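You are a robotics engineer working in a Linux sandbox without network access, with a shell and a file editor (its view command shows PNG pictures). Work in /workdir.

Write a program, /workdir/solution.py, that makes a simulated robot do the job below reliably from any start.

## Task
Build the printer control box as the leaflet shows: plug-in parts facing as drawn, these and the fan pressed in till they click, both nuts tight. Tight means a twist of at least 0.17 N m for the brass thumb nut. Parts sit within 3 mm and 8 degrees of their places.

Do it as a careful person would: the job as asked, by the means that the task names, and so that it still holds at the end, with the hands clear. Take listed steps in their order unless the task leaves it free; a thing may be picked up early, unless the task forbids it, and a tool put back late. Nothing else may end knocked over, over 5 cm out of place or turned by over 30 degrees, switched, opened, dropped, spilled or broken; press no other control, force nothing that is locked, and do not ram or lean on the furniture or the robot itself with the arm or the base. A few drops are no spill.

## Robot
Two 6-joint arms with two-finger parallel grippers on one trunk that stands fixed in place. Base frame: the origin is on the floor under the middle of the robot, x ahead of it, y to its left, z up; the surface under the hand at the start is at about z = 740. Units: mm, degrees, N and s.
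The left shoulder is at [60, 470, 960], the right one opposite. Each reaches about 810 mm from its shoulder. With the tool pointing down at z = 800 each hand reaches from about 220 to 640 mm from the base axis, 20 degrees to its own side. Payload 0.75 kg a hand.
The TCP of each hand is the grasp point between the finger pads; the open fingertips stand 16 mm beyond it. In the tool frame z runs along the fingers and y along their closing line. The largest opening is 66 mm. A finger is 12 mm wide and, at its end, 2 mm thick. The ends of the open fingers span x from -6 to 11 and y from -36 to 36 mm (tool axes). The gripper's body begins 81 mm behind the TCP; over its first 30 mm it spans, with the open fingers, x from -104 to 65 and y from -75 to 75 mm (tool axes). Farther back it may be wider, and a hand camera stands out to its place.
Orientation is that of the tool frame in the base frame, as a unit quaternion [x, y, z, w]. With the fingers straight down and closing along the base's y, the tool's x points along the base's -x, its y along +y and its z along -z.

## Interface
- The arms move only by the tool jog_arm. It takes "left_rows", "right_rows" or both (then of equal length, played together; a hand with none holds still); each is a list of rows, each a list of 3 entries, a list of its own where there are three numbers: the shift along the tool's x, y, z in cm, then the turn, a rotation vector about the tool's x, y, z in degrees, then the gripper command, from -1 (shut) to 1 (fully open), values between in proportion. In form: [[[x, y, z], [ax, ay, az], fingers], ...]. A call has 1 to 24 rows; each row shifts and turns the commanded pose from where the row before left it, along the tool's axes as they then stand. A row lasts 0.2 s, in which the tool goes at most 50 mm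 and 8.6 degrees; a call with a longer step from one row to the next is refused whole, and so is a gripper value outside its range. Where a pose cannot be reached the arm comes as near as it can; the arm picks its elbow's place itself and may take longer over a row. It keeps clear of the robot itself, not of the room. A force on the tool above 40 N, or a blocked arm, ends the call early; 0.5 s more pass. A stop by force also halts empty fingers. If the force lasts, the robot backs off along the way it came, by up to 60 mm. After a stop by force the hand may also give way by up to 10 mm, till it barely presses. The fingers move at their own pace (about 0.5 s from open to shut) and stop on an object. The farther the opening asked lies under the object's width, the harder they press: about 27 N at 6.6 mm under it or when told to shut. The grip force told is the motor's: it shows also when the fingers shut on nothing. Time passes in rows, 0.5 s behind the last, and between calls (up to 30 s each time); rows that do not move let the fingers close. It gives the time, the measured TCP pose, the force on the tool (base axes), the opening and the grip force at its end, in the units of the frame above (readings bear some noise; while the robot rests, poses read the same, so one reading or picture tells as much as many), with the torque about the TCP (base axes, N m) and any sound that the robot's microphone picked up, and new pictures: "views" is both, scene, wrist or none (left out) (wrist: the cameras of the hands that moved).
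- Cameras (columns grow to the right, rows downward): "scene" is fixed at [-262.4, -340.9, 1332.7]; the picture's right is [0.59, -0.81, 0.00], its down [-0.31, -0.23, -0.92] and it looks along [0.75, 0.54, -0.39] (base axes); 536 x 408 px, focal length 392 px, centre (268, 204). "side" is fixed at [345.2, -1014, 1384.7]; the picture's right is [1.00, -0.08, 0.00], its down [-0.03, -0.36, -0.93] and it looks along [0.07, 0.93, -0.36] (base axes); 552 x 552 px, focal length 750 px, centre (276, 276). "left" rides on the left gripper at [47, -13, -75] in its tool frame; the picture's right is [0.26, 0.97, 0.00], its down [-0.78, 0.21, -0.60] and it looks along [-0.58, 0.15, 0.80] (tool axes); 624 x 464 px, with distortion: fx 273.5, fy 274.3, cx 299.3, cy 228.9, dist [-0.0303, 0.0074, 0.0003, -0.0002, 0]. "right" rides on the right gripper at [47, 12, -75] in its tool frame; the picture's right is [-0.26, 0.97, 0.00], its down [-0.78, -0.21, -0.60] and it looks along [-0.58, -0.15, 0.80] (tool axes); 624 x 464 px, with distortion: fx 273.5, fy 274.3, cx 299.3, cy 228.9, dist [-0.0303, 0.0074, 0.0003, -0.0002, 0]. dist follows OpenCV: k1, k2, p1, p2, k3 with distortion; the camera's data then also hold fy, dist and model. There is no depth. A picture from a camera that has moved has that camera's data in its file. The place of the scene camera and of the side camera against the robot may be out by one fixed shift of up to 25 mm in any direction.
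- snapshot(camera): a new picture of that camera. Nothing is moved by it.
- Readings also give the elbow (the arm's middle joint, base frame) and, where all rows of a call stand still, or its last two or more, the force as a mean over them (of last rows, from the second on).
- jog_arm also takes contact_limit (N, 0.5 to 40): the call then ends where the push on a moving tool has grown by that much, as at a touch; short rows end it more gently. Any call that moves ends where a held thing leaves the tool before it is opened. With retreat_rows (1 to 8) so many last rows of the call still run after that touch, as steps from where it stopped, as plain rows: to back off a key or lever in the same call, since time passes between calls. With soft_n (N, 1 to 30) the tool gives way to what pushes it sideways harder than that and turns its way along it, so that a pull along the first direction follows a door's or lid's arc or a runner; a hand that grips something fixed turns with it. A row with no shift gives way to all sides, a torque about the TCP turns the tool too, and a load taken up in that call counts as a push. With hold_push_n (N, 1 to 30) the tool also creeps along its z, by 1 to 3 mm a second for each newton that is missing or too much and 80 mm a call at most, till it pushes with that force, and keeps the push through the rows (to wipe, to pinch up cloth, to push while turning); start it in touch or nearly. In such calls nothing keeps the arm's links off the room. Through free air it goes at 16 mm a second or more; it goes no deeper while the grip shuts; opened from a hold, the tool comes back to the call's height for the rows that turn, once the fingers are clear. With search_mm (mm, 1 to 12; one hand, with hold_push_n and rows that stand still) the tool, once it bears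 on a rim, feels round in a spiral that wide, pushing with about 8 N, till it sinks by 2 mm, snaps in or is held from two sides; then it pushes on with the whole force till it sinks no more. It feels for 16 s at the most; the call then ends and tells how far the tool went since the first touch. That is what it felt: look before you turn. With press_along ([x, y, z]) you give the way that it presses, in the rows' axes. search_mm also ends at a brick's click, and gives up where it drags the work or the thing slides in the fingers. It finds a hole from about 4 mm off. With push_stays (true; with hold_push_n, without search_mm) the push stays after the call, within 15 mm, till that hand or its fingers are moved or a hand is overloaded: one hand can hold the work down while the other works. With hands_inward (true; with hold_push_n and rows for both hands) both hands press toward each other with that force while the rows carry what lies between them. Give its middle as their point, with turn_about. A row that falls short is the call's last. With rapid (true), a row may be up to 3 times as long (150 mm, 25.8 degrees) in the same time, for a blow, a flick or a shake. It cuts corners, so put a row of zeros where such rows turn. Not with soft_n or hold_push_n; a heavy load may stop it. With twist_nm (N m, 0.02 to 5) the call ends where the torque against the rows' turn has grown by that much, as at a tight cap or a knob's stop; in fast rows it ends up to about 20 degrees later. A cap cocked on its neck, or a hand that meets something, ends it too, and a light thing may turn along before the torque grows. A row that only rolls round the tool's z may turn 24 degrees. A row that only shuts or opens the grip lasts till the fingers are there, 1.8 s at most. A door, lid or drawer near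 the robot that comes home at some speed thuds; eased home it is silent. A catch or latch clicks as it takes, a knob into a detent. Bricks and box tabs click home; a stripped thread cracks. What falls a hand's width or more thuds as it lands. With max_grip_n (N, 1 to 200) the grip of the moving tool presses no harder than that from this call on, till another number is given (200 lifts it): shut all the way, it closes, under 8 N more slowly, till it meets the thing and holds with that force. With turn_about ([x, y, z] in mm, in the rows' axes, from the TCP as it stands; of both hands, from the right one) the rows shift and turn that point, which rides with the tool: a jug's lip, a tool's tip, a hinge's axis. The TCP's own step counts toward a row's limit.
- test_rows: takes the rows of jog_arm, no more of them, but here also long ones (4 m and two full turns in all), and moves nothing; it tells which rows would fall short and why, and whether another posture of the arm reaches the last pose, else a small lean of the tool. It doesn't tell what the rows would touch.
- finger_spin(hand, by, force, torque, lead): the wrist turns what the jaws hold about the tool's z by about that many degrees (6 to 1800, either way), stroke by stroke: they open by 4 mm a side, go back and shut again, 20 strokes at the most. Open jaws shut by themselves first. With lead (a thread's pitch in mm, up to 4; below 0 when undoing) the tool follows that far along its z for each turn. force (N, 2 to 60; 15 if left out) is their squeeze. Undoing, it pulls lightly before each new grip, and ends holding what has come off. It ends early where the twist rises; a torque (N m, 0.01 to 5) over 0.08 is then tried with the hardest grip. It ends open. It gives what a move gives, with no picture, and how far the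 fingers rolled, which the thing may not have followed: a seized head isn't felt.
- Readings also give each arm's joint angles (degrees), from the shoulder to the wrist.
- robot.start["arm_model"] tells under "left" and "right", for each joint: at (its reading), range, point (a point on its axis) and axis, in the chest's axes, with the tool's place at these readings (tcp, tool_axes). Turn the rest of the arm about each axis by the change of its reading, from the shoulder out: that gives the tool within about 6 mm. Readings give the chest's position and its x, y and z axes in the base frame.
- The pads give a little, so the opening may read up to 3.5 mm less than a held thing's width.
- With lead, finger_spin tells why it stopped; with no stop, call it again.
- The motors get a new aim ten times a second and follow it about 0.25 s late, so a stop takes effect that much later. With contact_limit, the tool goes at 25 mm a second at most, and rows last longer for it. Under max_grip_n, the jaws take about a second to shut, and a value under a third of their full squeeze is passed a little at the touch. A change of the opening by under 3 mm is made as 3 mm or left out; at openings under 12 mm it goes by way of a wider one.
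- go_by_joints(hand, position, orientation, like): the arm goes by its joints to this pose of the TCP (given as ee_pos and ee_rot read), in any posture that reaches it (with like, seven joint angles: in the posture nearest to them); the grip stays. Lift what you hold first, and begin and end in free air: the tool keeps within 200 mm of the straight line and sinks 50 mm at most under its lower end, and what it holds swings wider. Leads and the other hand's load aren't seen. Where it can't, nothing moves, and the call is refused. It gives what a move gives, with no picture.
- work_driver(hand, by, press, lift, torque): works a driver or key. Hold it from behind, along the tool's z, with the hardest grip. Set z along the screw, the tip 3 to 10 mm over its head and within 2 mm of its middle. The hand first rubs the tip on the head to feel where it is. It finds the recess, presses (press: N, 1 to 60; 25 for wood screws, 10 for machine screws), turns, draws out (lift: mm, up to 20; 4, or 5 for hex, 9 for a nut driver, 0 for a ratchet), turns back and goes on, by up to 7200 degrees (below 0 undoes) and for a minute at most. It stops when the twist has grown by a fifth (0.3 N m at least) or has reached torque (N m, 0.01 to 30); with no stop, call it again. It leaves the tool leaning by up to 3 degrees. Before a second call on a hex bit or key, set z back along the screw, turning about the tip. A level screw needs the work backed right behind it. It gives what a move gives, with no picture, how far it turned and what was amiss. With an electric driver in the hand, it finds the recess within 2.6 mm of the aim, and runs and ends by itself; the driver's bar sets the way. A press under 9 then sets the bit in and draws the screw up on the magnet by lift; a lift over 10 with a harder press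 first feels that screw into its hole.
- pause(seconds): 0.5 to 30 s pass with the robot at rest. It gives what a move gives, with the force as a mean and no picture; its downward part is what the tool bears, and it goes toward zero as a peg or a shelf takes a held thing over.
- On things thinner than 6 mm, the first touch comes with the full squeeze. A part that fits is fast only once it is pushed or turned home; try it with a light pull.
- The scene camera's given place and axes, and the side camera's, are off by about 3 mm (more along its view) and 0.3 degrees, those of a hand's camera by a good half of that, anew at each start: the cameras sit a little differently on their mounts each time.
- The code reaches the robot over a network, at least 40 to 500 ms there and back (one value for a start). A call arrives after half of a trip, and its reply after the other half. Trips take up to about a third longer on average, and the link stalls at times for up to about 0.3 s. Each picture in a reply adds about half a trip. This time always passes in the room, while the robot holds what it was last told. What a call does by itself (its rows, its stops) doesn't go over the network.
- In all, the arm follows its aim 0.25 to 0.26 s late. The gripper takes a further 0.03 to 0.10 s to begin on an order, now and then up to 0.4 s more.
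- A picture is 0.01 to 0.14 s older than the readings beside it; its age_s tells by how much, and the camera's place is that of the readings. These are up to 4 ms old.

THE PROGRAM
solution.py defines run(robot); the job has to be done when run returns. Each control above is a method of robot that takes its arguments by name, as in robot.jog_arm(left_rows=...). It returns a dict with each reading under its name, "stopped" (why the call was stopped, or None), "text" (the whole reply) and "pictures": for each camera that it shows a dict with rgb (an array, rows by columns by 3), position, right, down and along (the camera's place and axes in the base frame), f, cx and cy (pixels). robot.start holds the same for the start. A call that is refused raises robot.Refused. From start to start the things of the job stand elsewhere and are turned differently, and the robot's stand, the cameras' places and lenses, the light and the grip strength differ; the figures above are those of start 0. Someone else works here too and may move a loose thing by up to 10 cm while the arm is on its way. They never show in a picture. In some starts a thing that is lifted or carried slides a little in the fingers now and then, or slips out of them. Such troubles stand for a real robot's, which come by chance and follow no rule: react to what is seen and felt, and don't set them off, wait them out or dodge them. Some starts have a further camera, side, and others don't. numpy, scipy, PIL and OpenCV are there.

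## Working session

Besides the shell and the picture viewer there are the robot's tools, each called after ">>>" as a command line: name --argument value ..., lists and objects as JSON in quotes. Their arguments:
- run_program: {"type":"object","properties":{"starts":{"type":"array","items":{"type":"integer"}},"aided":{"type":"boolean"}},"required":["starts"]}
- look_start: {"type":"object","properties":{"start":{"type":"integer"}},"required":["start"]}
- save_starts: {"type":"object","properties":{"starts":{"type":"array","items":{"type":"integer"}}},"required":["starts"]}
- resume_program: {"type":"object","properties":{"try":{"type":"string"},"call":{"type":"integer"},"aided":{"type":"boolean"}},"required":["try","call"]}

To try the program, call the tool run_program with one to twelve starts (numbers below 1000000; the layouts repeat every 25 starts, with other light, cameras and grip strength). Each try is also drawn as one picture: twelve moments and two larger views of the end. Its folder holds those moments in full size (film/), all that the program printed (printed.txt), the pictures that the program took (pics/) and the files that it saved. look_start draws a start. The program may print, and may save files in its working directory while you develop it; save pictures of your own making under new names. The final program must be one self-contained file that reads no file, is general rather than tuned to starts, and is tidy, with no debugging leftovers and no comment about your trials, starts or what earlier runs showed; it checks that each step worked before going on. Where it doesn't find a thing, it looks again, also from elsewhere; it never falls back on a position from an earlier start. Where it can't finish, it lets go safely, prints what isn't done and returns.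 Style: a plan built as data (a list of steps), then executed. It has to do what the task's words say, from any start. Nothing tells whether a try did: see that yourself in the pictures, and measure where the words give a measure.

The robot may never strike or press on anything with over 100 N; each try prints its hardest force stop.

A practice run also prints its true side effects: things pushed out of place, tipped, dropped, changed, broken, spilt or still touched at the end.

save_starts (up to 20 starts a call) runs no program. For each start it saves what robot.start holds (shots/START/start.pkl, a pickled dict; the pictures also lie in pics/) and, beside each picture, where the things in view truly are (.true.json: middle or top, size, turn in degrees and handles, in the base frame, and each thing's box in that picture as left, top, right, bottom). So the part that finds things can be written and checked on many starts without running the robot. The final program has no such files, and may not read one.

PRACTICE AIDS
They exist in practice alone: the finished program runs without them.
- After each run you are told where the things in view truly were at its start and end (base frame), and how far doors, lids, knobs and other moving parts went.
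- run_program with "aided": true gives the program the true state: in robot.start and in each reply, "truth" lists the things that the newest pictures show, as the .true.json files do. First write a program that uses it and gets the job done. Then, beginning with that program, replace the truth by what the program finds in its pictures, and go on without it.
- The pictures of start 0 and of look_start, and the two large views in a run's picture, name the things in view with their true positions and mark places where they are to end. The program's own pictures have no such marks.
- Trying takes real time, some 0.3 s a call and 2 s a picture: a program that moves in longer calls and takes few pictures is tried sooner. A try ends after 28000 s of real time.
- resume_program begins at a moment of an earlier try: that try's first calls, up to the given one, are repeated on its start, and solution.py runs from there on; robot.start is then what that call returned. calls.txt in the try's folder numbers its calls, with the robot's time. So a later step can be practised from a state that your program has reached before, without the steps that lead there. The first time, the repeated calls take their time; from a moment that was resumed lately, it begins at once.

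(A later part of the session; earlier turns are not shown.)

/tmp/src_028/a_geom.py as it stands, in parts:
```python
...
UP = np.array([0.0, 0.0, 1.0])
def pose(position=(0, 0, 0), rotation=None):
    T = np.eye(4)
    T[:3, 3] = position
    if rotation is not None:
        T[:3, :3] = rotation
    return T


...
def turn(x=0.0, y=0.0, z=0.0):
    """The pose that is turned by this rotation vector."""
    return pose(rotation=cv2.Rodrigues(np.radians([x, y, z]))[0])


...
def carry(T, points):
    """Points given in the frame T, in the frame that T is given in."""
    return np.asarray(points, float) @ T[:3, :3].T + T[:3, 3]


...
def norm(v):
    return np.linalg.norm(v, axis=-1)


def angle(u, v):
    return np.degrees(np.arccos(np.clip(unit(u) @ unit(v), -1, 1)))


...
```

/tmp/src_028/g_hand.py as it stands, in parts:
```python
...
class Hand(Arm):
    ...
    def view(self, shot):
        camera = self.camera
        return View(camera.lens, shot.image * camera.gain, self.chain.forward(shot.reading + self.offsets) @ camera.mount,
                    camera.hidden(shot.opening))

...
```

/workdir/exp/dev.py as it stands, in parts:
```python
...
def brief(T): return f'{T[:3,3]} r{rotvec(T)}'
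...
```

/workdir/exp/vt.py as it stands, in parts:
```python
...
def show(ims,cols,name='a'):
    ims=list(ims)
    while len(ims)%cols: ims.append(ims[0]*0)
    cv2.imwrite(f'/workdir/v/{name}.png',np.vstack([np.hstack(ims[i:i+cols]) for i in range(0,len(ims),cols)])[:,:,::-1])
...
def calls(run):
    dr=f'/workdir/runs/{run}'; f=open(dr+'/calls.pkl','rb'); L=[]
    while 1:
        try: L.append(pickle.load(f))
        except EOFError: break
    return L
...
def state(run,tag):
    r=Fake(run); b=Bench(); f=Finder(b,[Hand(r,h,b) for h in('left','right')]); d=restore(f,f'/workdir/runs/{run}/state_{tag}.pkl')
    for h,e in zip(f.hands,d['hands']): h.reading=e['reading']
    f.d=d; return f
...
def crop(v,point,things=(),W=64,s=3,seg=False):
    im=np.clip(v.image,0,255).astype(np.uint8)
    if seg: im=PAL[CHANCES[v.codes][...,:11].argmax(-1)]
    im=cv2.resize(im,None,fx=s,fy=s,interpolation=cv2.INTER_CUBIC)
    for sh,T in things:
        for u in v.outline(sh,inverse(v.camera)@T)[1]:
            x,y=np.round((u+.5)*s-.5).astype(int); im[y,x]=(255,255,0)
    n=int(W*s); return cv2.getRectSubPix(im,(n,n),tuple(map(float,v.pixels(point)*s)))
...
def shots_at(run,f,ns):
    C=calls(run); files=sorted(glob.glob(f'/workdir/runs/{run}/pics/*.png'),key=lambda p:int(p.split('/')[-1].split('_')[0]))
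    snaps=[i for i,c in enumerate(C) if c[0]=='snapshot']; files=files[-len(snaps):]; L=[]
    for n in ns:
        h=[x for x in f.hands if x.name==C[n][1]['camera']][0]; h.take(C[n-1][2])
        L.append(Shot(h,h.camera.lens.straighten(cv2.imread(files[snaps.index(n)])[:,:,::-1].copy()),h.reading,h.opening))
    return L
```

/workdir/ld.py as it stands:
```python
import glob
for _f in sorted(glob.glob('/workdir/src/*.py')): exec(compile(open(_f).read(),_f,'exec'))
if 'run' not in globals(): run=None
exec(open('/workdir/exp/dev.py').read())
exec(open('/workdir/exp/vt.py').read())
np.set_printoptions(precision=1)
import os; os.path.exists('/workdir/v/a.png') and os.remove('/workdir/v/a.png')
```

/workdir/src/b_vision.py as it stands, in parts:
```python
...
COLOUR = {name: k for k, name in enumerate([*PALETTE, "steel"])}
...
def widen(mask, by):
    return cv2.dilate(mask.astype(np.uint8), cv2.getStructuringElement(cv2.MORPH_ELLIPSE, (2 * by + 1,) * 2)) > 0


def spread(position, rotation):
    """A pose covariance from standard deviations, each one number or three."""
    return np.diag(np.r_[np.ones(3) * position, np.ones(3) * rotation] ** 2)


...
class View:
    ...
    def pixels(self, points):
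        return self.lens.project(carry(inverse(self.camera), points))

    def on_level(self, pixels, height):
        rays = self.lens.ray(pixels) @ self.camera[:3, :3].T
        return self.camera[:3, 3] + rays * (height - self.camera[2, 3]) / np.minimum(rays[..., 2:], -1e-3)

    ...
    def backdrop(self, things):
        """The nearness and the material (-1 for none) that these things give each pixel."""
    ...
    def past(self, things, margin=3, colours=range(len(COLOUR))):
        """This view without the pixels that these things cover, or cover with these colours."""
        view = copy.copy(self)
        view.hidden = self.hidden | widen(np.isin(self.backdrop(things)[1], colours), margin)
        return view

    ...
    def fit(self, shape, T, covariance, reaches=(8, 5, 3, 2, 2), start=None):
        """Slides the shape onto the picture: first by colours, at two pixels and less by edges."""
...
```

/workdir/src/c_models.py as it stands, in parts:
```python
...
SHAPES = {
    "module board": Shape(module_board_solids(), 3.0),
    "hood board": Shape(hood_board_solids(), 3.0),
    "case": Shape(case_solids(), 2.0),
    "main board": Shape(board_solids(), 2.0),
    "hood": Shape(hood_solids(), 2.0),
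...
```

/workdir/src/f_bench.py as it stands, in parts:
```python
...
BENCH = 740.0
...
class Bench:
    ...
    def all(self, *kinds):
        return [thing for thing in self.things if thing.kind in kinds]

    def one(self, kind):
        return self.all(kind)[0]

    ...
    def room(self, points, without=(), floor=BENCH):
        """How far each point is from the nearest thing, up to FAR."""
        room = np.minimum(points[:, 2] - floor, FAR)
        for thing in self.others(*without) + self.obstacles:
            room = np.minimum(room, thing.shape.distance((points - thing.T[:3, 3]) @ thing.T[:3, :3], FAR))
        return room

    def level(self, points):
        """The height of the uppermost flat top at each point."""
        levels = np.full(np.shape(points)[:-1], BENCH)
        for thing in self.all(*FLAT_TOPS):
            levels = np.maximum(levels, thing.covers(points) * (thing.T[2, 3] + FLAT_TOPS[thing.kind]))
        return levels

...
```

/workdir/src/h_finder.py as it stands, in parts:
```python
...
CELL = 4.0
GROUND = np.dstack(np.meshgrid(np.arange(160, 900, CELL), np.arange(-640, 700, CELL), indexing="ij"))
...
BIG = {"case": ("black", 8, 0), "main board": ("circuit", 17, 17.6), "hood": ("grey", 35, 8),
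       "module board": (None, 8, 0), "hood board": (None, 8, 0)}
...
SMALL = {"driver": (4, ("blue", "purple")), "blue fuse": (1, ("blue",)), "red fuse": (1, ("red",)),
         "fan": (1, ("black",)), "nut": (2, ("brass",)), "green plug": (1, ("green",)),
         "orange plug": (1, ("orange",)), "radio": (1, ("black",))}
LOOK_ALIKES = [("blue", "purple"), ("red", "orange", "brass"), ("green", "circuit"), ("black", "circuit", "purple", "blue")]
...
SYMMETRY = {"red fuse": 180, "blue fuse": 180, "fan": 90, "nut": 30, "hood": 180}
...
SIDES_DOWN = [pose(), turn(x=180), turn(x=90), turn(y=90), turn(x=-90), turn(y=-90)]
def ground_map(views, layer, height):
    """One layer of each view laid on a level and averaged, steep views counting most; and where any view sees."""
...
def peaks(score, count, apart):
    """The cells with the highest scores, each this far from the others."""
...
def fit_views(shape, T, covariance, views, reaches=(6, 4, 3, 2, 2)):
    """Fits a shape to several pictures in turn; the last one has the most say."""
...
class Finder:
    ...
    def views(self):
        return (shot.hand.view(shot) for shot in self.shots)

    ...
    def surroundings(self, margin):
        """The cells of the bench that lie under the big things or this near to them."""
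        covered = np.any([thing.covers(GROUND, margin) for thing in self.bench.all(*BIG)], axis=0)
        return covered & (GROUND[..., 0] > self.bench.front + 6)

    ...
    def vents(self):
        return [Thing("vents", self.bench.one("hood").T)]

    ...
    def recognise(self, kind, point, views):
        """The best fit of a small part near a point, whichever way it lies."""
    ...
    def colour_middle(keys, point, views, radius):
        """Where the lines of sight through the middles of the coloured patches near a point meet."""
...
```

```bash
cd /workdir; cat src/c_models.py src/f_bench.py; cat exp/vt.py
```

```text
# ---------------------------------------------------------------- the things of the job
# Each thing has its origin in the middle of its underside (the main board: of its upper face),
# x to the right as drawn in the leaflet, y to the back and z up.

PEGS = [(-64, 44), (64, 14), (-64, -44), (64, -44)]
POSTS = [(-83, 0), (83, 0)]
RADIO_NEST = shift(102, -61, 8)
SOCKET_DEPTH = 6.0
SOCKETS = {  # colour, x, y, pocket along x, pocket along y
    "X": ("black", -42, 32, 8.6, 18.6), "Y": ("black", -14, 32, 8.6, 18.6),
    "Z": ("black", 14, 32, 8.6, 18.6), "E": ("black", 42, 32, 8.6, 18.6),
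    "RADIO": ("black", -45, 0, 18.6, 5.0),
    "10A": ("red", -48, -32, 4.4, 15.6), "15A": ("blue", -24, -32, 4.4, 15.6),
    "POWER": ("green", 8, -34, 19.6, 8.6), "HEAT": ("orange", 42, -34, 10.6, 8.6),
}


def board_solids():
    solids = [box("circuit", 140, 100, (-1.6, 0)), box("grey", 26, 14, (0, 20)), box("black", (30, 44), 14, (0, 1)),
              box("grey", (-70, -58), (-24, -12), (0, 7))]
    solids += [prism("grey", 57, y, (0, 9), 3.4) for y in (-8.5, -20.5)]
    solids += [prism("black", x, y, (0, 0.05), 2.75, 8) for x, y in PEGS]
    for colour, x, y, length, width in SOCKETS.values():
        solids += frame(colour, x, y, (0, SOCKET_DEPTH), length, width, 2)
    return solids


def case_solids():
    solids = [box("black", 184, 109, (0, 6))] + frame("black", 0, 0, (0, 16), 184, 109, 3)
    for x, y in POSTS:
        solids += [prism("black", x, y, (6, 46), 6), prism("grey", x, y, (46, 58), 3)]
    for x, y in PEGS:
        solids += [prism("brass", x, y, (6, 12), 4.5, 6), prism("grey", x, y, (12, 19), 2, 6)]
    return solids


def hood_solids():
    solids = [box("grey", 190, 115, (0, 33)), prism("black", 0, 0, (33, 33.05), 17.5, 16)]
    solids += frame("grey", 0, 0, (33, 42), 40.6, 40.6, 3)
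    return solids + [prism("black", x, y, (33, 33.05), 3.7) for x, y in POSTS]


def slot_solids():
    return [box("black", (side * x - 1.2, side * x + 1.2), y, (33, 33.05))
            for side in (-1, 1) for x in range(32, 63, 6) for y in ((-45, -23), (23, 45))]


def module_board_solids():
    solids = [box("fibre", 250, 200, (0, 8))] + [box("grey", (x - 3, x + 3), (-2, 80), (8, 16)) for x in (-45, 45)]
    for k, pocket in enumerate([(9.5, 19.5)] * 4 + [(5, 16.5)] * 2 + [(19.5, 6)]):
        solids += frame("grey", 33.5 * k - 99, -61, (8, 12.5), *pocket, 2)
    return solids


def hood_board_solids():
    return ([box("fibre", 250, 200, (0, 8))] + [prism("grey", x, -66, (8, 14), 2.5, 6) for x in (58, 104)]
            + frame("grey", -95, -66, (8, 14), 20.5, 9.5, 2) + frame("grey", -51, -66, (8, 14), 11.5, 9.5, 2))


def foot(colour, length, width, height):
    """The block of a plug-in part that goes into the socket, bevelled below."""
    return colour, np.r_[box(colour, length, width, (0.8, height))[1], box(colour, length - 1.2, width - 1.2, [0])[1]]


def fuse_solids(colour):
    blades = [box("steel", 4.1, sorted((s * 1.9, s * 7)), (0.8, 8)) for s in (-1, 1)]
    return [foot(colour, 4, 15, 8), box(colour, 5, 19, (8, 19))] + blades


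def plug_solids(colour, length, poles):
    solids = [foot(colour, length - 2, 8, 8), box(colour, length, 12, (8, 21))]
    for x in 5.08 * (np.arange(poles) - (poles - 1) / 2):
        solids += [prism("grey", x, 0, (21, 21.1), 1.8, 8), box("black", (x - 1.7, x + 1.7), (-6.1, -6), (11.3, 16.3))]
    return solids


def fan_solids():
    dots = [prism("grey", x, y, (20, 20.1), 2, 8) for x in (-16, 16) for y in (-16, 16)]
    return [box("black", 40, 40, (0, 20)), prism("grey", 0, 0, (20, 20.1), 7.1, 16)] + dots


SHAPES = {
    "module board": Shape(module_board_solids(), 3.0),
    "hood board": Shape(hood_board_solids(), 3.0),
    "case": Shape(case_solids(), 2.0),
    "main board": Shape(board_solids(), 2.0),
    "hood": Shape(hood_solids(), 2.0),
    "slotted hood": Shape(hood_solids() + slot_solids(), 2.0),
    "vents": Shape([box("black", x, y, (33, 33.1)) for x in ((-70, -30), (30, 70)) for y in ((-46, -22), (22, 46))], 20.0),
    "driver": Shape([foot("black", 8, 18, 9), box("purple", 15, 21, (9, 10.6)), box("blue", 13.8, (-4, 9.5), (10.6, 21)),
                     prism("grey", 0, -7.5, (10.6, 12.1), 2.3, 8)], sunk=SOCKET_DEPTH),
    "radio": Shape([foot("black", 18, 4.4, 8), box("black", 21, 1.7, (8, 28)),
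                    box("steel", 13.6, (-3.4, -0.85), (9.5, 20))], sunk=SOCKET_DEPTH, leans=(-32, -18, 18, 32)),
    "red fuse": Shape(fuse_solids("red"), sunk=SOCKET_DEPTH),
    "blue fuse": Shape(fuse_solids("blue"), sunk=SOCKET_DEPTH),
    "green plug": Shape(plug_solids("green", 21, 4), sunk=SOCKET_DEPTH),
    "orange plug": Shape(plug_solids("orange", 12, 2), sunk=SOCKET_DEPTH),
    "nut": Shape([prism("brass", 0, 0, (0, 4), 7), prism("brass", 0, 0, (4, 14), 12),
                  prism("black", 0, 0, (-0.05, 14.05), 3.25)]),
    "fan": Shape(fan_solids(), 1.5),
}

# A finger in the tool's frame, y counted from its gripping face.
FINGER_TIP = np.array([3.9, 0.0, 16.6])
FINGER_EDGES = [((-1, 0.05, 16.6), (8.8, 0.1, 16.6), 8), ((-1, 0.05, 16.6), (-21.4, 5.7, -40), 16),
                ((8.8, 2.1, 16.6), (14.1, 13.9, -10), 16)]
FINGER_HULLS = [
    np.array([(-1, 0, 16.6), (8.8, 0, 16.6), (-1, 2.1, 16.6), (8.8, 2.1, 16.6),
              (-21.4, 5.7, -40), (-21.4, 27, -40), (20, 5.7, -40), (20, 27, -40)]),
    np.array([(16.7 + 10 * np.cos(a), y, -48 + 10 * np.sin(a)) for a in np.arange(12) * np.pi / 6 for y in (5, 28)]),
    box("black", (-22, 23), (5.7, 28), (-66, -40))[1],
]


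# ---------------------------------------------------------------- what stands on the bench

BENCH = 740.0
FAR = 45.0
FLAT_TOPS = {"module board": 8, "hood board": 8, "case": 6, "main board": 0, "hood": 33}


class Trouble(Exception):
    """A step did not work this time."""


class NoWay(Trouble):
    """No grasp takes a thing where it is to go."""


class Thing:
    def __init__(self, kind, T, shape=None):
        self.kind, self.T, self.shape = kind, T, shape or SHAPES[kind]
        self.seat = None
        self.clicked = False

    @property
    def middle(self):
        return carry(self.T, self.shape.middle)

    def covers(self, points, margin=0):
        """Whether these points lie over or under the thing, which stands upright, or this near to it."""
        return (np.abs((points[..., :2] - self.T[:2, 3]) @ self.T[:2, :2]) < self.shape.half[:2] + margin).all(-1)


def obstacle(corners):
    return Thing("obstacle", pose(), Shape([("black", np.asarray(corners, float))], 20.0))


class Bench:
    """The things as they were last seen. A part that is built in has a seat: its pose in the case."""

    def __init__(self):
        self.things = []
        self.obstacles = [obstacle(box("black", (-200, 165), 1400, (0, 850))[1])]
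        self.front = 0.0
        self.tried, self.rested = [], []  # in this step: the tool poses of failed grips, and the poses set down in

    def all(self, *kinds):
        return [thing for thing in self.things if thing.kind in kinds]

    def one(self, kind):
        return self.all(kind)[0]

    def others(self, *without):
        return [thing for thing in self.things if thing not in without]

    def box(self):
        """The case and all that is built into it."""
        return [thing for thing in self.things if thing.seat is not None]

    def loose(self, *kinds):
        return [thing for thing in self.all(*kinds) if thing.seat is None]

    def built_in(self, kind, seat):
        """The thing of this kind that is on or over this seat, if there is one."""
        return next((thing for thing in self.box() if thing.kind == kind and norm(gap(thing.seat, seat)[:2]) < 1), None)

    def tries_at(self, points):
        """For each of the grips that came to nothing: whether it was at these points."""
        return [norm(carry(tool, FINGER_TIP) - points) < 25 for tool in self.tried]

    def move_box(self, T):
        for thing in self.box():
            thing.T = T @ thing.seat

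    def room(self, points, without=(), floor=BENCH):
        """How far each point is from the nearest thing, up to FAR."""
        room = np.minimum(points[:, 2] - floor, FAR)
        for thing in self.others(*without) + self.obstacles:
            room = np.minimum(room, thing.shape.distance((points - thing.T[:3, 3]) @ thing.T[:3, :3], FAR))
        return room

    def level(self, points):
        """The height of the uppermost flat top at each point."""
        levels = np.full(np.shape(points)[:-1], BENCH)
        for thing in self.all(*FLAT_TOPS):
            levels = np.maximum(levels, thing.covers(points) * (thing.T[2, 3] + FLAT_TOPS[thing.kind]))
        return levels

    def rise_to_rest(self, thing):
        """How far a thing has to be raised for it just to touch the flat top that it seems to lie on."""
        lowest = min(carry(thing.T, thing.shape.corners), key=lambda corner: corner[2])
        return min(self.level(np.array([lowest, thing.middle])) - lowest[2], key=abs)
# offline tools
import pickle,glob,sys,time
np.set_printoptions(suppress=True,linewidth=200,precision=2)
def load(run,i):
    d=pickle.load(open(glob.glob(f'/workdir/runs/{run}*')[0]+f'/r{i:03d}.pkl','rb'))
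    h=[k for k in d['pictures'] if k in('left','right')][0]; p=d['pictures'][h]
    d['h']=h; d['p']=p
    u,_,v=np.linalg.svd(np.array([p['right'],p['down'],p['along']]).T)
    d['C']=pose(p['position'],u@v); d['img']=LENS.straighten(p['rgb'])
    d['q']=np.array(d[h+'_joint angles'])[[0,1,3,4,5,6]]
    d['T']=pose(d[h+'_ee_pos'],Rotation.from_quat(d[h+'_ee_rot']).as_matrix())
    return d
LENS=Lens(pickle.load(open('/workdir/shots/0/start.pkl','rb'))['pictures']['left'])
def samp(img,uv,mode=cv2.INTER_LINEAR):
    uv=uv.astype(np.float32); return cv2.remap(img,uv[...,0],uv[...,1],mode,borderMode=cv2.BORDER_REPLICATE)
def vis_edges(shape,T,mask=None):
    near,faces=LENS.render(shape,T)
    P=carry(T,shape.points); uv=LENS.project(P)
    N=shape.normals@T[:3,:3].T; fr=np.sum(N*carry(T,shape.anchors),1)<0
    ok=fr[shape.sides].any(1)&(uv>3).all(1)&(uv<[620,460]).all(1)
    t=LENS.project(P+0.1*shape.tangents@T[:3,:3].T)-uv; n=unit(t[:,::-1]*[1,-1])
    both=uv[:,None]+n[:,None]*np.array([-1.2,1.2])[:,None]
    nn=samp(near,both,cv2.INTER_NEAREST); ff=samp(faces,both,cv2.INTER_NEAREST)
    ok&=nn.min(1)<1/(P[:,2]-1.0)
    ok&=(ff[:,:,None]==shape.sides[:,None]).any((1,2))
    same=(ff>=0).all(1)&(shape.colours[ff[:,0]]==shape.colours[ff[:,1]])&(np.sum(shape.normals[ff[:,0]]*shape.normals[ff[:,1]],1)>.8)
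    ok&=~same
    if mask is not None: ok&=samp(mask,uv[None],cv2.INTER_NEAREST)[0]==0
    return np.flatnonzero(ok),n[ok]
def seek(img,uv,n,reach):
    s=np.arange(-reach-1,reach+1.01,.5)
    pr=samp(img,uv[:,None]+n[:,None]*s[:,None])
    g=norm(pr[:,2:]-pr[:,:-2]); s=s[1:-1]
    pk=(g[:,1:-1]>=g[:,2:])&(g[:,1:-1]>g[:,:-2])
    sc=pk*np.minimum(g[:,1:-1],30)*np.exp(-.5*(s[1:-1]/reach)**2)
    k=sc.argmax(1)+1; r=np.arange(len(k)); a,b,c=g[r,k-1],g[r,k],g[r,k+1]
    off=s[k]+.25*(a-c)/np.minimum(a-2*b+c,-1e-3)
    w=np.clip((b-3)/10,0,1)*(sc.max(1)>0)
    return uv+n*(off*(w>0))[:,None],w
def jac(P,n,c):
    g=n*LENS.focal/P[:,2:]; g=np.c_[g,-np.sum(g*P[:,:2],1)/P[:,2]]
    return np.c_[g,np.radians(np.cross(P-c,g))]
def efit(shape,T,img,sched=(12,8,5,3,2,2),mask=None):
    img=cv2.GaussianBlur(img.astype(np.float32),(0,0),.6)
    for reach in sched:
        I,n=vis_edges(shape,T,mask)
        if len(I)<10: return T,9,0
        tg,w=seek(img,LENS.project(carry(T,shape.points[I])),n,reach)
        for it in range(4):
            P=carry(T,shape.points[I]); r=np.sum((tg-LENS.project(P))*n,1); J=jac(P,n,T[:3,3])
            ww=w/(1+(r/(reach/(2+it)))**2)
            T=nudge(T,np.linalg.solve(J.T@(J*ww[:,None])+np.eye(6)*.05,J.T@(ww*r)))
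    return T,np.median(np.abs(r[w>.3])),np.mean((np.abs(r)<.7)*w)
def draw(img,shape,T,s=2,mask=None,col=(255,255,0)):
    im=cv2.resize(img,None,fx=s,fy=s,interpolation=cv2.INTER_CUBIC)
    I,n=vis_edges(shape,T,mask)
    for u in LENS.project(carry(T,shape.points[I])): 
        x,y=np.round((u+.5)*s-.5).astype(int); im[y,x]=col
        if s>2: im[y-1:y+1,x-1:x+1]=col
    return im
def rectify(img,T,w,h,z,s):
    X,Y=np.meshgrid((np.arange(w*s)+.5)/s-w/2,h/2-(np.arange(h*s)+.5)/s)
    return samp(img,LENS.project(carry(T,np.dstack([X,Y,X*0+z]))),cv2.INTER_CUBIC)
def grid(im,w,h,s,step=10):
    for x in range(-int(w/2//step)*step,int(w/2)+1,step):
        u=int((x+w/2)*s); im[::4,min(u,im.shape[1]-1)]=(255,255,255); cv2.putText(im,str(x),(u-8,10),0,.35,(255,0,0))
    for y in range(-int(h/2//step)*step,int(h/2)+1,step):
        v=int((h/2-y)*s); im[min(v,im.shape[0]-1),::4]=(255,255,255); cv2.putText(im,str(y),(0,v+4),0,.35,(255,0,0))
    return im
def show(ims,cols,name='a'):
    ims=list(ims)
    while len(ims)%cols: ims.append(ims[0]*0)
    cv2.imwrite(f'/workdir/v/{name}.png',np.vstack([np.hstack(ims[i:i+cols]) for i in range(0,len(ims),cols)])[:,:,::-1])
def truthT(d,name,dz=0):
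    t=[t for t in d['truth'] if t['name']==name][0]
    return pose(t['centre'])@turn(z=t['yaw'])@shift(z=dz)
def fingermask(run,ids):
    m=np.max([load(run,i)['img'].max(2) for i in ids],0); v=np.median([load(run,i)['img'][:,:,0] for i in ids],0)
    return cv2.dilate((v<75).astype(np.uint8),np.ones((9,9),np.uint8))
def corner_map(shape):
    allc=np.concatenate([c for _,c in shape.solids]); st=np.cumsum([0]+[len(c) for _,c in shape.solids])
    own=[]
    for k,(_,c) in enumerate(shape.solids): own+=[k]*len(np.unique(np.round(ConvexHull(c).equations,4)+0.0,axis=0))
    A=[];B=[];Tt=[]
    for p,(f,_) in zip(shape.points,shape.sides):
        ring=shape.faces[f]; nx=np.roll(ring,-1,0); e=norm(ring-p)+norm(nx-p)-norm(nx-ring); k=e.argmin(); c=shape.solids[own[f]][1]
        A.append(st[own[f]]+norm(c-ring[k]).argmin()); B.append(st[own[f]]+norm(c-nx[k]).argmin()); Tt.append(norm(p-ring[k])/norm(nx[k]-ring[k]))
    return np.array(A),np.array(B),np.array(Tt)[:,None]
def bundle(build,par,obs,spacing=1.,sched=(4,3,3,2,2,1.5),damp=.5):
    # obs: list of [img,T,mask]
    par=dict(par); names=list(par)
    for reach in sched:
        sh=Shape(build(**par),spacing); A,B,t=corner_map(sh)
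        def pts(p): c=np.concatenate([c for _,c in build(**p)]); return c[A]*(1-t)+c[B]*t
        P0=pts(par); D=np.stack([(pts({**par,n:par[n]+.01})-P0)/.01 for n in names],-1)
        M=[]
        for o in obs:
            I,n=vis_edges(sh,o[1],o[2]); tg,w=seek(cv2.GaussianBlur(o[0].astype(np.float32),(0,0),.5),LENS.project(carry(o[1],P0[I])),n,reach); M.append((I,n,tg,w))
        x=np.zeros(len(names))
        for it in range(4):
            N=len(names)+6*len(obs); H=np.eye(N)*.05; g=np.zeros(N); H[:len(x),:len(x)]+=np.eye(len(x))*damp; R=[]
            for k,(o,(I,n,tg,w)) in enumerate(zip(obs,M)):
                P=carry(o[1],P0[I]+D[I]@x); r=np.sum((tg-LENS.project(P))*n,1); J=jac(P,n,o[1][:3,3])
                J=np.c_[np.einsum('mi,mip->mp',J[:,:3]@o[1][:3,:3],D[I]),J]; ww=w/(1+(r/(reach/(2+it)))**2)
                ix=np.r_[np.arange(len(x)),len(x)+6*k+np.arange(6)]; H[np.ix_(ix,ix)]+=J.T@(J*ww[:,None]); g[ix]+=J.T@(ww*r); R.append(np.abs(r[w>.3]))
            s=np.linalg.solve(H,g); x+=s[:len(x)]
            for k,o in enumerate(obs): o[1]=nudge(o[1],s[len(x)+6*k:][:6])
        par={n:par[n]+v for n,v in zip(names,x)}
    sd=np.sqrt(np.diag(np.linalg.inv(H)))[:len(x)]
    print('res',np.round([np.median(r) for r in R],2)); print(' '.join(f'{n}={v:.2f}'+('?' if e>.3 else '') for (n,v),e in zip(par.items(),sd)))
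    return par,Shape(build(**par),spacing)
def multi(shape,T,img,mask,n=12,sig=(3,3,3,1,1,1),sched=(8,5,3,2),seed=0):
    rng=np.random.default_rng(seed); best=None
    for k in range(n):
        U,r,f=efit(shape,nudge(T,rng.normal(size=6)*sig*(k>0)),img,sched,mask)
        if best is None or f>best[2]: best=(U,r,f)
    return best

def calls(run):
    dr=f'/workdir/runs/{run}'; f=open(dr+'/calls.pkl','rb'); L=[]
    while 1:
        try: L.append(pickle.load(f))
        except EOFError: break
    return L
def shots(run,h):
    files=sorted(glob.glob(f'/workdir/runs/{run}/pics/*_{h}*.png')); k=0; last={}
    for n,(name,_,r,st) in enumerate(calls(run)):
        last={**last,**r}
        if h in r['pictures']:
            r['pictures'][h]['rgb']=cv2.imread(files[k])[:,:,::-1].copy() if n else pickle.load(open(f'/workdir/runs/{run}/start.pkl','rb'))['pictures'][h]['rgb']
            k+=1; yield n,last
CH={'left':Chain(np.array([60,470,960.]),-1),'right':Chain(np.array([60,-470,960.]),1)}
def reading(r,h):
    c=np.array(r[h+'_joint angles'])[JOINTS]; return c+np.linalg.pinv(CH[h].jacobian(c)[:3])@(r[h+'_ee_pos']-CH[h].forward(c)[:3,3])
def setup(run,h):
    S=[r for n,r in shots(run,h)]
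    for r in S: r['img']=LENS.straighten(r['pictures'][h]['rgb']); r['q']=reading(r,h)
    c=Camera(S[0]['pictures'][h],CH[h].forward(S[0]['q']))
    c.balance([r['img'] for r in S[:7]]); c.calibrate([r['img'] for r in S if r[h+'_opening']>65.5][:6],66.0)
    return c,S
KIND={'motor driver':'driver','radio module':'radio','red blade fuse':'red fuse','blue blade fuse':'blue fuse','green terminal plug':'green plug','orange terminal plug':'orange plug','brass thumb nut':'nut','case fan':'fan','main board':'main board','control case':'case','case hood':'hood','module board':'module board','hood board':'hood board'}
def mid(sh): return (sh.corners.min(0)+sh.corners.max(0))/2
class Fake:
    def __init__(s,run): s.start=pickle.load(open(f'/workdir/runs/{run}/start.pkl','rb'))
def state(run,tag):
    r=Fake(run); b=Bench(); f=Finder(b,[Hand(r,h,b) for h in('left','right')]); d=restore(f,f'/workdir/runs/{run}/state_{tag}.pkl')
    for h,e in zip(f.hands,d['hands']): h.reading=e['reading']
    f.d=d; return f
def moves(run,thr=1.5):
    seen={}; last={}
    for n,(name,k,r,st) in enumerate(calls(run)):
        last={**last,**r}
        for t in r.get('truth') or []:
            if 'yaw' not in t: continue
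            c=np.array(t['centre']); L=seen.setdefault(t['name'],[])
            near=[e for e in L if norm(e[0]-c)<thr]
            if near: near[0][1]=n
            else:
                if len(L)>={'motor driver':4,'brass thumb nut':2}.get(t['name'],1): 
                    e=min(L,key=lambda e:norm(e[0]-c)); print(n,t['name'],c,t['yaw'],t.get('tilt'),'was',e[0],'at',e[1])
                L.append([c,n])
TRUTH0=pickle.load(open('/workdir/truth0.pkl','rb'))
def check(f,s):
    out=[]
    for t in TRUTH0[s%25]:
        if t['name'] in KIND:
            L=f.bench.all(KIND[t['name']])
            if not L: out.append(KIND[t['name']]+' MISSING'); continue
            m=min(L,key=lambda m:norm(m.middle-t['centre']))
            out.append(f"{m.kind[:6]} {','.join(str(int(round(v))) for v in m.middle-t['centre'])} y{wrap(heading(m.T[:3,0])-t['yaw']):.0f} t{angle(m.T[:3,2],UP)-t['tilt']:.0f}")
    print(s,'front',f.bench.front,' | '.join(out))
PAL=np.array([[200,170,120],[120,80,40],[0,0,0],[220,220,220],[0,80,255],[160,0,200],[255,0,0],[0,255,0],[0,100,0],[255,130,0],[255,255,0]],np.uint8)
def crop(v,point,things=(),W=64,s=3,seg=False):
    im=np.clip(v.image,0,255).astype(np.uint8)
    if seg: im=PAL[CHANCES[v.codes][...,:11].argmax(-1)]
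    im=cv2.resize(im,None,fx=s,fy=s,interpolation=cv2.INTER_CUBIC)
    for sh,T in things:
        for u in v.outline(sh,inverse(v.camera)@T)[1]:
            x,y=np.round((u+.5)*s-.5).astype(int); im[y,x]=(255,255,0)
    n=int(W*s); return cv2.getRectSubPix(im,(n,n),tuple(map(float,v.pixels(point)*s)))
def gmap(f,s=1.2):
    V=f.views(f.shots); im=np.dstack([ground_map(V,[v.image[...,c] for v in V],8)[0] for c in range(3)]).clip(0,255).astype(np.uint8)
    w,seen=ground_map(V,[v.chance(0) for v in V],8); fb=ground_map(V,[v.chance(1) for v in V],8)[0]
    return [cv2.resize(x[:150][::-1,::-1],None,fx=s,fy=s) for x in(im,(np.dstack([w,fb,seen*.3])*255).astype(np.uint8))]
def fits(run):
    f=open(f'/workdir/runs/{run}/fits.pkl','rb'); L=[]
    while 1:
        try: L.append(pickle.load(f))
        except Exception: return L
def fview(d):
    c=Camera.__new__(Camera); c.lens=LENS; c.mount=d['mount']
    return View(LENS,cv2.imdecode(d['png'],1)*d['gain'],d['tool']@d['mount'],c.hidden(d['opening']))
def track(run,a,b,h):
    C=calls(run)
    for n in range(a,b+1):
        r=C[n][2]
        if C[n][0] not in('pause','snapshot'): print(n,C[n][0][0],*np.round(r[h+'_ee_pos']).astype(int),'q',*np.round(r[h+'_joint angles']).astype(int)[JOINTS],'o',int(r[h+'_opening']),'F',*np.round(r[h+'_wrist_force']).astype(int))
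def raw(run,ns,cols=3,s=.6):
    show([cv2.putText(cv2.resize(cv2.imread(glob.glob(f'/workdir/runs/{run}/pics/{n:03d}_*.png')[0])[:,:,::-1],None,fx=s,fy=s,interpolation=cv2.INTER_AREA),str(n),(3,14),0,.5,(255,0,0),2) for n in ns],cols)
@functools.lru_cache(None)
def picmap(run):
    N=[i for i,c in enumerate(calls(run)) if c[0]=='snapshot']
    L=sorted(glob.glob(f'/workdir/runs/{run}/pics/*.png'),key=lambda p:int(os.path.basename(p).split('_')[0]))
    return dict(zip(N,L[-len(N):]))
def pic(run,n,win=np.s_[20:300,130:480],s=1):
    M=picmap(run); n=min(M,key=lambda k:abs(k-n))
    im=cv2.resize(np.ascontiguousarray(cv2.imread(M[n])[win][...,::-1]),None,fx=s,fy=s,interpolation=cv2.INTER_AREA if s<1 else cv2.INTER_CUBIC)
    return cv2.putText(im,run[4:]+f' {n}',(3,14),0,.5,(255,0,0),1)
def shots_at(run,f,ns):
    C=calls(run); files=sorted(glob.glob(f'/workdir/runs/{run}/pics/*.png'),key=lambda p:int(p.split('/')[-1].split('_')[0]))
    snaps=[i for i,c in enumerate(C) if c[0]=='snapshot']; files=files[-len(snaps):]; L=[]
    for n in ns:
        h=[x for x in f.hands if x.name==C[n][1]['camera']][0]; h.take(C[n-1][2])
        L.append(Shot(h,h.camera.lens.straighten(cv2.imread(files[snaps.index(n)])[:,:,::-1].copy()),h.reading,h.opening))
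    return L
```

```bash
cd /workdir; export OMP_NUM_THREADS=1; cat exp/dev.py | head -120; grep -n "" runs/032_start19/log.txt | head -60 | cut -c1-200
```

```text
# ---- development wrapper
import pickle,time,traceback
np.set_printoptions(suppress=True,linewidth=200,precision=1)
LOG=None
def log(*a):
    s=' '.join(f'{v:.2f}' if isinstance(v,(float,np.floating)) else ' '.join(str(v).split()).replace('[ ','[') for v in a)
    print(f'#{Recorder.n}',s,file=LOG,flush=True)
def brief(T): return f'{T[:3,3]} r{rotvec(T)}'
class Recorder:
    n=0; truth=None
    def __init__(s,robot):
        s.robot=robot; s.start=robot.start; s.Refused=robot.Refused; s.f=open('calls.pkl','wb'); s.keep('start',{},robot.start)
    def keep(s,name,k,r):
        r=dict(r); r['pictures']={c:{a:b for a,b in p.items() if a!='rgb'} for c,p in (r.get('pictures') or {}).items()}
        if r.get('truth'): Recorder.truth=r['truth']
        if r.get('stopped'): log('!! STOPPED',r['stopped'])
        pickle.dump((name,k,r,{a.name:(np.array(a.command),np.array(a.offsets)) for a in ARMS}),s.f); s.f.flush()
        ex=[l for l in r['text'].split('\n') if not l.startswith(('left_','right_','time','chest')) and 'joints allow' not in l and 'stops so far' not in l and 'picture' not in l and l not in('','taken')]
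        if ex and name!='start': log('!!',ex)
    def __getattr__(s,name):
        def call(**k):
            if Recorder.n>CFG.get('cap',3000): raise KeyboardInterrupt('call cap')
            try: r=getattr(s.robot,name)(**k)
            except s.Refused as e: log('REFUSED',name,e); raise
            Recorder.n+=1; s.keep(name,k,r); return r
        return call
ARMS=[]
_init=Arm.__init__
def _i(s,*a): _init(s,*a); ARMS.append(s)
Arm.__init__=_i
_run=run
def run(robot):
    global LOG
    LOG=open('log.txt','w'); t=time.time(); rec=Recorder(robot); CFG.update(eval(open('/workdir/cfg.txt').read()))
    if robot.start['time']>0:
        src=CFG['from']; first=pickle.load(open(f'/workdir/runs/{src[0]}/start.pkl','rb')); rec.start={**first,**robot.pause(seconds=.5),'pictures':first['pictures']}; Recorder.n+=1; rec.keep('pause',{},rec.start)
    else: CFG['from']=None
    pickle.dump(rec.start,open('start.pkl','wb'))
    try: _run(rec)
    except BaseException: log(traceback.format_exc()[-900:]); print('CRASH')
    save('end',False)
    log('real',time.time()-t,'cpu',time.process_time())
STATE=[]
KINDN={'motor driver':'driver','radio module':'radio','red blade fuse':'red fuse','blue blade fuse':'blue fuse','green terminal plug':'green plug','orange terminal plug':'orange plug','brass thumb nut':'nut','case fan':'fan','main board':'main board','control case':'case','case hood':'hood','module board':'module board','hood board':'hood board'}
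def save(tag,shots=True):
    f=STATE[0]; T=f.bench.things
    d=dict(n=Recorder.n,things=[{k:v for k,v in vars(t).items() if k!='shape'} for t in T],obst=[o.shape.solids[0][1] for o in f.bench.obstacles],front=f.bench.front,
      hands=[dict(offsets=h.offsets,command=h.command,jaws=h.jaws,mount=h.camera.mount,gain=h.camera.gain,reading=h.reading,held=T.index(h.held) if h.held in T else None,grip=h.grip) for h in f.hands],
      shots=[(f.hands.index(s.hand),cv2.imencode('.png',s.image)[1],s.reading,s.opening) for s in f.shots] if shots else [],extra=STATE[1:])
    pickle.dump(d,open(f'state_{tag}.pkl','wb'))
def restore(f,path):
    d=pickle.load(open(path,'rb')); b=f.bench; b.front=d['front']; b.obstacles=[obstacle(c) for c in d['obst']]; b.things=[]
    for t in d['things']: b.things.append(Thing(t['kind'],t['T'])); vars(b.things[-1]).update(t)
    for h,e in zip(f.hands,d['hands']):
        h.offsets,h.command,h.jaws,h.camera.mount,h.camera.gain,h.grip=[e[k] for k in('offsets','command','jaws','mount','gain','grip')]; h.held=None if e['held'] is None else b.things[e['held']]
    f.shots=[Shot(f.hands[k],cv2.imdecode(im,1),q,o) for k,im,q,o in d['shots']]
    return d
def report(bench):
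    log('front',bench.front,[h.offsets for h in ARMS])
    for t in bench.things: log(t.kind,t.middle,'yaw',round(heading(t.T[:3,0])),'tilt',round(angle(t.T[:3,2],UP)),'up',t.T[2,:3])
CFG={}
def skip(b,number):
    src=CFG['from']; STEP[0]=number
    if not STATE:
        STATE.extend([b.finder,{}])
        if src:
            d=restore(b.finder,f'/workdir/runs/{src[0]}/state_{src[1]}.pkl'); b.bench.one('case').seat=pose()
            if d['extra']: vars(b).update(d['extra'][0])
            if CFG.get('resync'):
                for h in b.hands: h.command,h.jaws=h.reading,h.opening; h.relax()
            if CFG.get('pre'): exec(CFG['pre'],{**globals(),'b':b})
        if CFG.get('exec'): exec(open('/workdir/'+CFG['exec']).read(),{**globals(),'b':b})
    if CFG.get('exec'): return True
    STATE[1]={k:v for k,v in vars(b).items() if k in('case_home',)}
    if src and number<src[2] or number in CFG.get('skip',()): return True
    if number<=CFG.get('last',99)+1: save(number,number<=1); log('== STEP',number,PLAN[number].words)
    return number>CFG.get('last',99)
LAST={}
_shoot=Hand.shoot
LASTHAND=[None]
def wrap(d): return (d+180)%360-180
def _s(h): LASTHAND[0]=h; LAST[h.name]=_shoot(h); return LAST[h.name]
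Hand.shoot=_s
def dump(tag,hand,thing,fit):
    s=LAST[hand.name]; v=hand.chain.forward(s.reading+hand.offsets)
    with open('fits.pkl','ab') as f: pickle.dump(dict(n=Recorder.n,tag=tag,hand=hand.name,kind=thing.kind,T=fit.T,tool=v,mount=hand.camera.mount,gain=hand.camera.gain,opening=s.opening,edges=fit.edges,png=cv2.imencode('.jpg',s.image,[1,98,cv2.IMWRITE_JPEG_SAMPLING_FACTOR,cv2.IMWRITE_JPEG_SAMPLING_FACTOR_444])[1]),f)

def true_gap(thing,seat,case):
    L=Recorder.truth or []; C=[t for t in L if t['name']==('main board' if seat[2,3]<14 and thing.kind in SMALL else 'control case')] or [t for t in L if t['name']=='case hood']; M=[t for t in L if KINDN.get(t['name'])==thing.kind]
    if not C or not M: return None
    T=shift(*C[0]['centre'][:2],740)@turn(z=C[0]['yaw'])@seat; m=carry(T,thing.shape.middle); t=min(M,key=lambda t:norm(t['centre']-m))
    return f"{t['centre']-m} yaw{wrap(t['yaw']-heading(T[:3,0])):.0f} tilt{t['tilt']} case{[int(v) for v in C[0]['centre'][:2]]}{C[0]['yaw']:.0f}"

_enter=Builder.enter
DROPS={}
def _e(b,hand,seat,went_in):
    if CFG.get('drops'):
        if not DROPS:
            rng=DROPS['rng']=np.random.default_rng(int(abs(sum(b.robot.start['left_ee_pos']))*10)); DROPS['at']=set(rng.choice(CFG['drops'][1],CFG['drops'][0],replace=False).tolist())
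        if STEP[0] in DROPS['at']:
            DROPS['at'].remove(STEP[0]); off=DROPS['rng'].uniform(7,25)*turn(z=DROPS['rng'].uniform(0,360))[:2,0]
            hand.move(shift(*off,LEAD_IN.get(hand.held.kind,6)+22)@b.case.T@seat@inverse(hand.grip)); log('TROUBLE INJECTED',off); hand.set_jaws(hand.opening+12); hand.step(shift(z=12)@hand.tool); hand.set_jaws(0)
    return _enter(b,hand,seat,went_in)
Builder.enter=_e
STEP=[0]
1:#13 nest 0.44 0.36 [-3.3 -1.4 -1.8 0.7 4.2 0.4]
2:#20 search radio [528. -24. 755.] [('radio', 0.14, 0.46, 190)]
3:#20 halo 0.11 1.81
4:#28 search radio [348. 112. 761.2] [('radio', 0.53, 0.74, 529)]
5:#28 halo 0.00 6.73
6:#35 search radio [464. -32. 755.] [('radio', 0.23, 0.58, 173)]
7:#35 halo 0.41 -16.21
8:#38 search radio [396. -76. 755.] [('radio', 0.34, 0.41, 54)]
9:#38 halo 0.03 3.96
10:#38 search radio [488. -32. 755.] [('radio', 0.16, 0.59, 247)]
11:#38 halo 0.13 0.63
12:#45 search radio [428. 304. 755.] [('radio', 0.34, 0.46, 59)]
13:#45 halo 0.04 3.94
14:#49 search radio [396. -40. 755.] [('radio', 0.43, 0.54, 176)]
15:#49 halo 0.00 3.99
16:#97 nest 0.32 0.77 [7.6 -1.8 -2.9 0.1 -30.8 2.2]
17:#103 search radio [348. 112. 761.2] [('radio', 0.54, 0.75, 648)]
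18:#103 halo 0.00 6.02
19:#110 search radio [516. -148. 787.9] [('radio', 0.55, 0.7, 304)]
20:#110 halo 0.49 2.18
21:#116 search radio [396. -28. 755.] [('radio', 0.47, 0.56, 105)]
22:#116 halo 0.10 2.58
23:#122 search radio [472. -140. 787.9] [('radio', 0.49, 0.83, 413)]
24:#122 halo 0.32 5.10
25:#125 search radio [440. -192. 755.] [('radio', 0.25, 0.65, 240)]
26:#125 halo 0.59 9.10
27:#131 search radio [472. -116. 787.9] [('radio', 0.48, 0.78, 397)]
28:#131 halo 0.34 2.59
29:#138 search radio [428. 304. 755.] [('radio', 0.35, 0.47, 77)]
30:#138 halo 0.01 3.97
31:#141 search radio [432. 336. 755.] [('radio', 0.36, 0.47, 80)]
32:#141 halo 0.01 3.97
33:#188 nest 0.47 0.71 [3.4 -1.7 -0.4 -0.7 -29.9 -1.3]
34:#198 front radio [-4.8 -14. ] 3
35:#204 search radio [348. 112. 761.2] [('radio', 0.51, 0.72, 602)]
36:#204 halo 0.00 3.27
37:#207 front radio [0. -8.3] 1
38:#207 front 278.00 [array([1.2, 0.2, -0.2, -2.7, 0.4, 2.9]), array([-0. , -0. , 0.2, -1. , 1.2, 3.4])]
39:#207 main board [349.7 112.2 763.4] yaw -90 tilt 1 up [-0. 0. 1.]
40:#207 hood [499.3 -130.6 768.9] yaw -89 tilt 0 up [0. -0. 1.]
41:#207 case [349.7 112.1 769.6] yaw -90 tilt 1 up [-0. 0. 1.]
42:#207 module board [484.5 376.1 748. ] yaw -91 tilt 0 up [0. 0. 1.]
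43:#207 hood board [463.1 -131.7 747. ] yaw -89 tilt 0 up [0. 0. 1.]
44:#207 driver [381.6 126.4 765. ] yaw -90 tilt 1 up [-0. 0. 1.]
45:#207 driver [381.8 98.4 764.7] yaw -90 tilt 1 up [-0. 0. 1.]
46:#207 driver [381.4 154.4 765.3] yaw -90 tilt 1 up [-0. 0. 1.]
47:#207 driver [382. 70.4 764.4] yaw -90 tilt 1 up [-0. 0. 1.]
48:#207 blue fuse [366.6 294.7 742.8] yaw 105 tilt 91 up [-1. 0. -0.]
49:#207 red fuse [477.2 242.4 746.3] yaw 83 tilt 77 up [-0.9 -0.3 0.2]
50:#207 fan [365.7 -108.2 758.2] yaw -81 tilt 0 up [-0. -0. 1.]
51:#207 nut [399.1 -236.7 755.1] yaw -29 tilt 0 up [-0. 0. 1.]
52:#207 nut [398.5 -190.3 755.1] yaw 31 tilt 1 up [0. 0. 1.]
53:#207 green plug [407.7 -15.1 754.3] yaw -29 tilt 90 up [-0. 1. -0.]
54:#207 orange plug [372.6 -35.2 754.3] yaw -36 tilt 91 up [1. -0. -0.]
55:#207 radio [346.8 118. 758.4] yaw -3 tilt 98 up [0.1 1. -0.1]
56:#207 == STEP 7 plug the radio into socket RADIO
57:#207 way radio 97 12.61 [('left', 21, 5, 10, [460, 114, 743], 90), ('left', 21, 49, 40, [349, 157, 753], 0)] 72
58:#211 see radio 0.49 0.84 [3.9 -6.6 -1.2 34.3 -1.6 11.1] 7.35
59:#222 nest 0.50 0.36 [-3.5 -1.3 -1.8 1.1 3.7 0. ]
60:#232 front radio [-6.7 -13.2] 3
```

```bash
cd /workdir; export OMP_NUM_THREADS=1; cat > exp/n12.py <<'E'
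exec(open('/workdir/ld.py').read())
f=state('032_start19','found'); P=np.array([353,155,765.])
f.bench.things.remove(f.bench.one('radio'))
C=calls('032_start19'); sn=[i for i,c in enumerate(C) if c[0]=='snapshot']; print(sn[:14])
f.shots=shots_at('032_start19',f,sn[:2])
def cands(f,kind,mode):
    keys=[COLOUR[k] for k in SMALL[kind][1]]
    alike = [COLOUR[name] for name in next(names for names in LOOK_ALIKES if SMALL[kind][1][0] in names)]
    def un(view):
        known=view.backdrop(f.bench.things+f.vents())[1]
        if mode==0: return view.chance(*keys) * ~widen(np.isin(known, keys), 4) * np.where(widen(np.isin(known, alike), 4), 0.4, 1)
        ex=np.max([widen(known==c,4)*(1 if c in keys else view.chance(c)) for c in set(alike)],axis=0)
        sink=view.backdrop(f.bench.all('main board'))[1]==COLOUR['grey']
        return view.chance(*keys)*(1-ex)*~widen(sink,4)
    heights = np.maximum(f.bench.level(GROUND) - BENCH, 6) + 7
    chance, size = ground_map(f.views(), un, heights)[0], SHAPES[kind].half.max() / CELL
    score = cv2.GaussianBlur(chance, (0, 0), size / 2) - 1.5 * cv2.GaussianBlur(chance, (0, 0), 2 * size)
    points = np.c_[GROUND.reshape(-1, 2), np.full(score.size, BENCH + 5)]
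    score *= (f.bench.room(points, f.bench.things, 0) > 20).reshape(score.shape)
    score *= 0.5 * f.surroundings(60) + 0.5 * f.surroundings(150)
    return [(*GROUND[cell].astype(int).tolist(), round(float(score[cell]),2)) for cell in peaks(score, 8, 22) if score[cell] > 0.02]
for m in (0,1): print(m,cands(f,'radio',m))
f.shots=shots_at('032_start19',f,sn[:8])
for m in (0,1): print(m,cands(f,'radio',m))
V=[s.hand.view(s) for s in shots_at('032_start19',f,[24,28])]
t=time.time(); fit=f.recognise('radio',np.array([353,155,761.]),V); print(brief(fit.T),carry(fit.T,SHAPES['radio'].middle),fit.edges,fit.colours,fit.merit,time.time()-t)
show([crop(v,P,[(SHAPES['radio'],fit.T)],90,4) for v in V]+[crop(v,P,[],90,4) for v in V],4)
E
python3 exp/n12.py
```

```text
[6, 9, 13, 17, 20, 24, 28, 32, 35, 38, 42, 45, 49, 53]
0 [(348, 112, 0.37), (468, -32, 0.35), (496, -28, 0.24), (396, -76, 0.22), (444, -32, 0.17), (396, -40, 0.1), (332, 168, 0.09), (368, 296, 0.06)]
1 [(468, -32, 0.35), (496, -28, 0.24), (396, -76, 0.22), (444, -32, 0.17), (368, 296, 0.13), (364, 156, 0.12), (336, 156, 0.11), (396, -40, 0.1)]
0 [(468, -44, 0.34), (348, 112, 0.33), (512, -144, 0.33), (476, -108, 0.27), (508, -104, 0.25), (484, -148, 0.25), (468, -132, 0.19), (332, 176, 0.18)]
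1 [(468, -44, 0.34), (512, -144, 0.33), (476, -108, 0.27), (508, -104, 0.25), (484, -148, 0.25), (468, -132, 0.19), (364, 296, 0.17), (396, -44, 0.15)]
[343.1 137.9 749. ] r[ -1.4  92.9 135.1] [345.2 150.9 753.7] 0.32139258831739426 0.8516390919685364 330.7294173988467 1.3675475120544434
```

View /workdir/v/a.png

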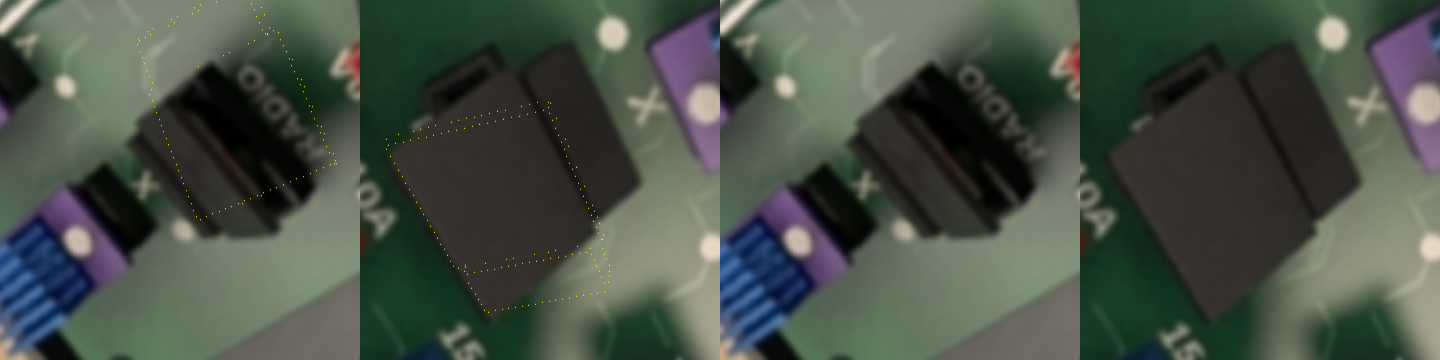

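```bash
cd /workdir; export OMP_NUM_THREADS=1; cat > exp/n13.py <<'E'
exec(open('/workdir/ld.py').read())
f=state('032_start19','found'); P=np.array([353,155,765.])
f.bench.things.remove(f.bench.one('radio'))
def rec(self, kind, point, views, mask, lean):
        shape, keys = SHAPES[kind], [COLOUR[key] for key in SMALL[kind][1]]
        known = [thing for thing in self.bench.all(*SMALL) if norm(thing.middle - point) < 70]
        views = [view.past(known, 1) for view in views]
        if mask: views=[v.past(self.bench.all(*BIG) + self.vents(), 2, keys) for v in views]
        point = self.colour_middle(keys, point, views, shape.half.max() + 4)
        anchor = np.concatenate([face for face, colour in zip(shape.faces, shape.colours) if colour in keys]).mean(0)
        sides = SIDES_DOWN[:{360: 6, 180: 4}.get(SYMMETRY.get(kind, 360), 3)]
        if lean: sides=sides+[turn(x=a) for a in (45,-45,135,-135)]
        level, best = self.bench.level(point), []
        for tilt, favour in ((3, 1.15), (15, 1)):
            fits = []
            for side, yaw in itertools.product(sides, range(0, 360, 30)):
                T = turn(z=yaw) @ side @ pose(-anchor)
                height = level - carry(T, shape.corners)[:, 2].min() if tilt < 5 else point[2]
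                T = pose(views[0].on_level(views[0].pixels(point), height)) @ T
                fits.append((views[0].fit(shape, T, spread((4, 4, 2), (tilt, tilt, 15)), (10, 6, 4)), side))
            fits.sort(key=lambda one: -one[0].merit)
            for fit, side in fits[:12]:
                fit = fit_views(shape, fit.T, spread(2, (tilt, tilt, 12)), views[::-1])
                fit = fit_views(shape, fit.T, spread(1, (tilt / 2, tilt / 2, 6)), views, (4, 3, 2, 2))
                best.append((fit.merit * favour * (1.1 if side[2, 2] == 1 else 1), fit))
        return max(best, key=lambda one: one[0])[1]
V=[s.hand.view(s) for s in shots_at('032_start19',f,[24,28])]; ims=[]
for mask,lean,order in itertools.product((1,0),(0,1),(1,-1)):
    fit=rec(f,'radio',np.array([364,156,761.]),V[::order],mask,lean); print(mask,lean,order,carry(fit.T,SHAPES['radio'].middle),round(angle(fit.T[:3,2],UP)),round(fit.edges,2),round(fit.colours,2),int(fit.merit))
    ims+=[crop(v,P,[(SHAPES['radio'],fit.T)],80,2) for v in V]
show(ims,8)
E
python3 exp/n13.py
```

```text
1 0 1 [348.8 155.9 756. ] 88 0.49 0.87 472
1 0 -1 [350.6 155.9 755.6] 80 0.49 0.9 466
1 1 1 [348.8 155.9 756. ] 88 0.49 0.87 472
1 1 -1 [350.6 155.9 755.6] 80 0.49 0.9 466
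0 0 1 [351.2 156.5 765.1] 45 0.78 0.97 1146
0 0 -1 [349.9 155.2 764.6] 45 0.77 0.97 1136
0 1 1 [350.  155.2 754.8] 78 0.42 0.95 893
0 1 -1 [349.7 155.2 765.1] 45 0.77 0.97 1147
```

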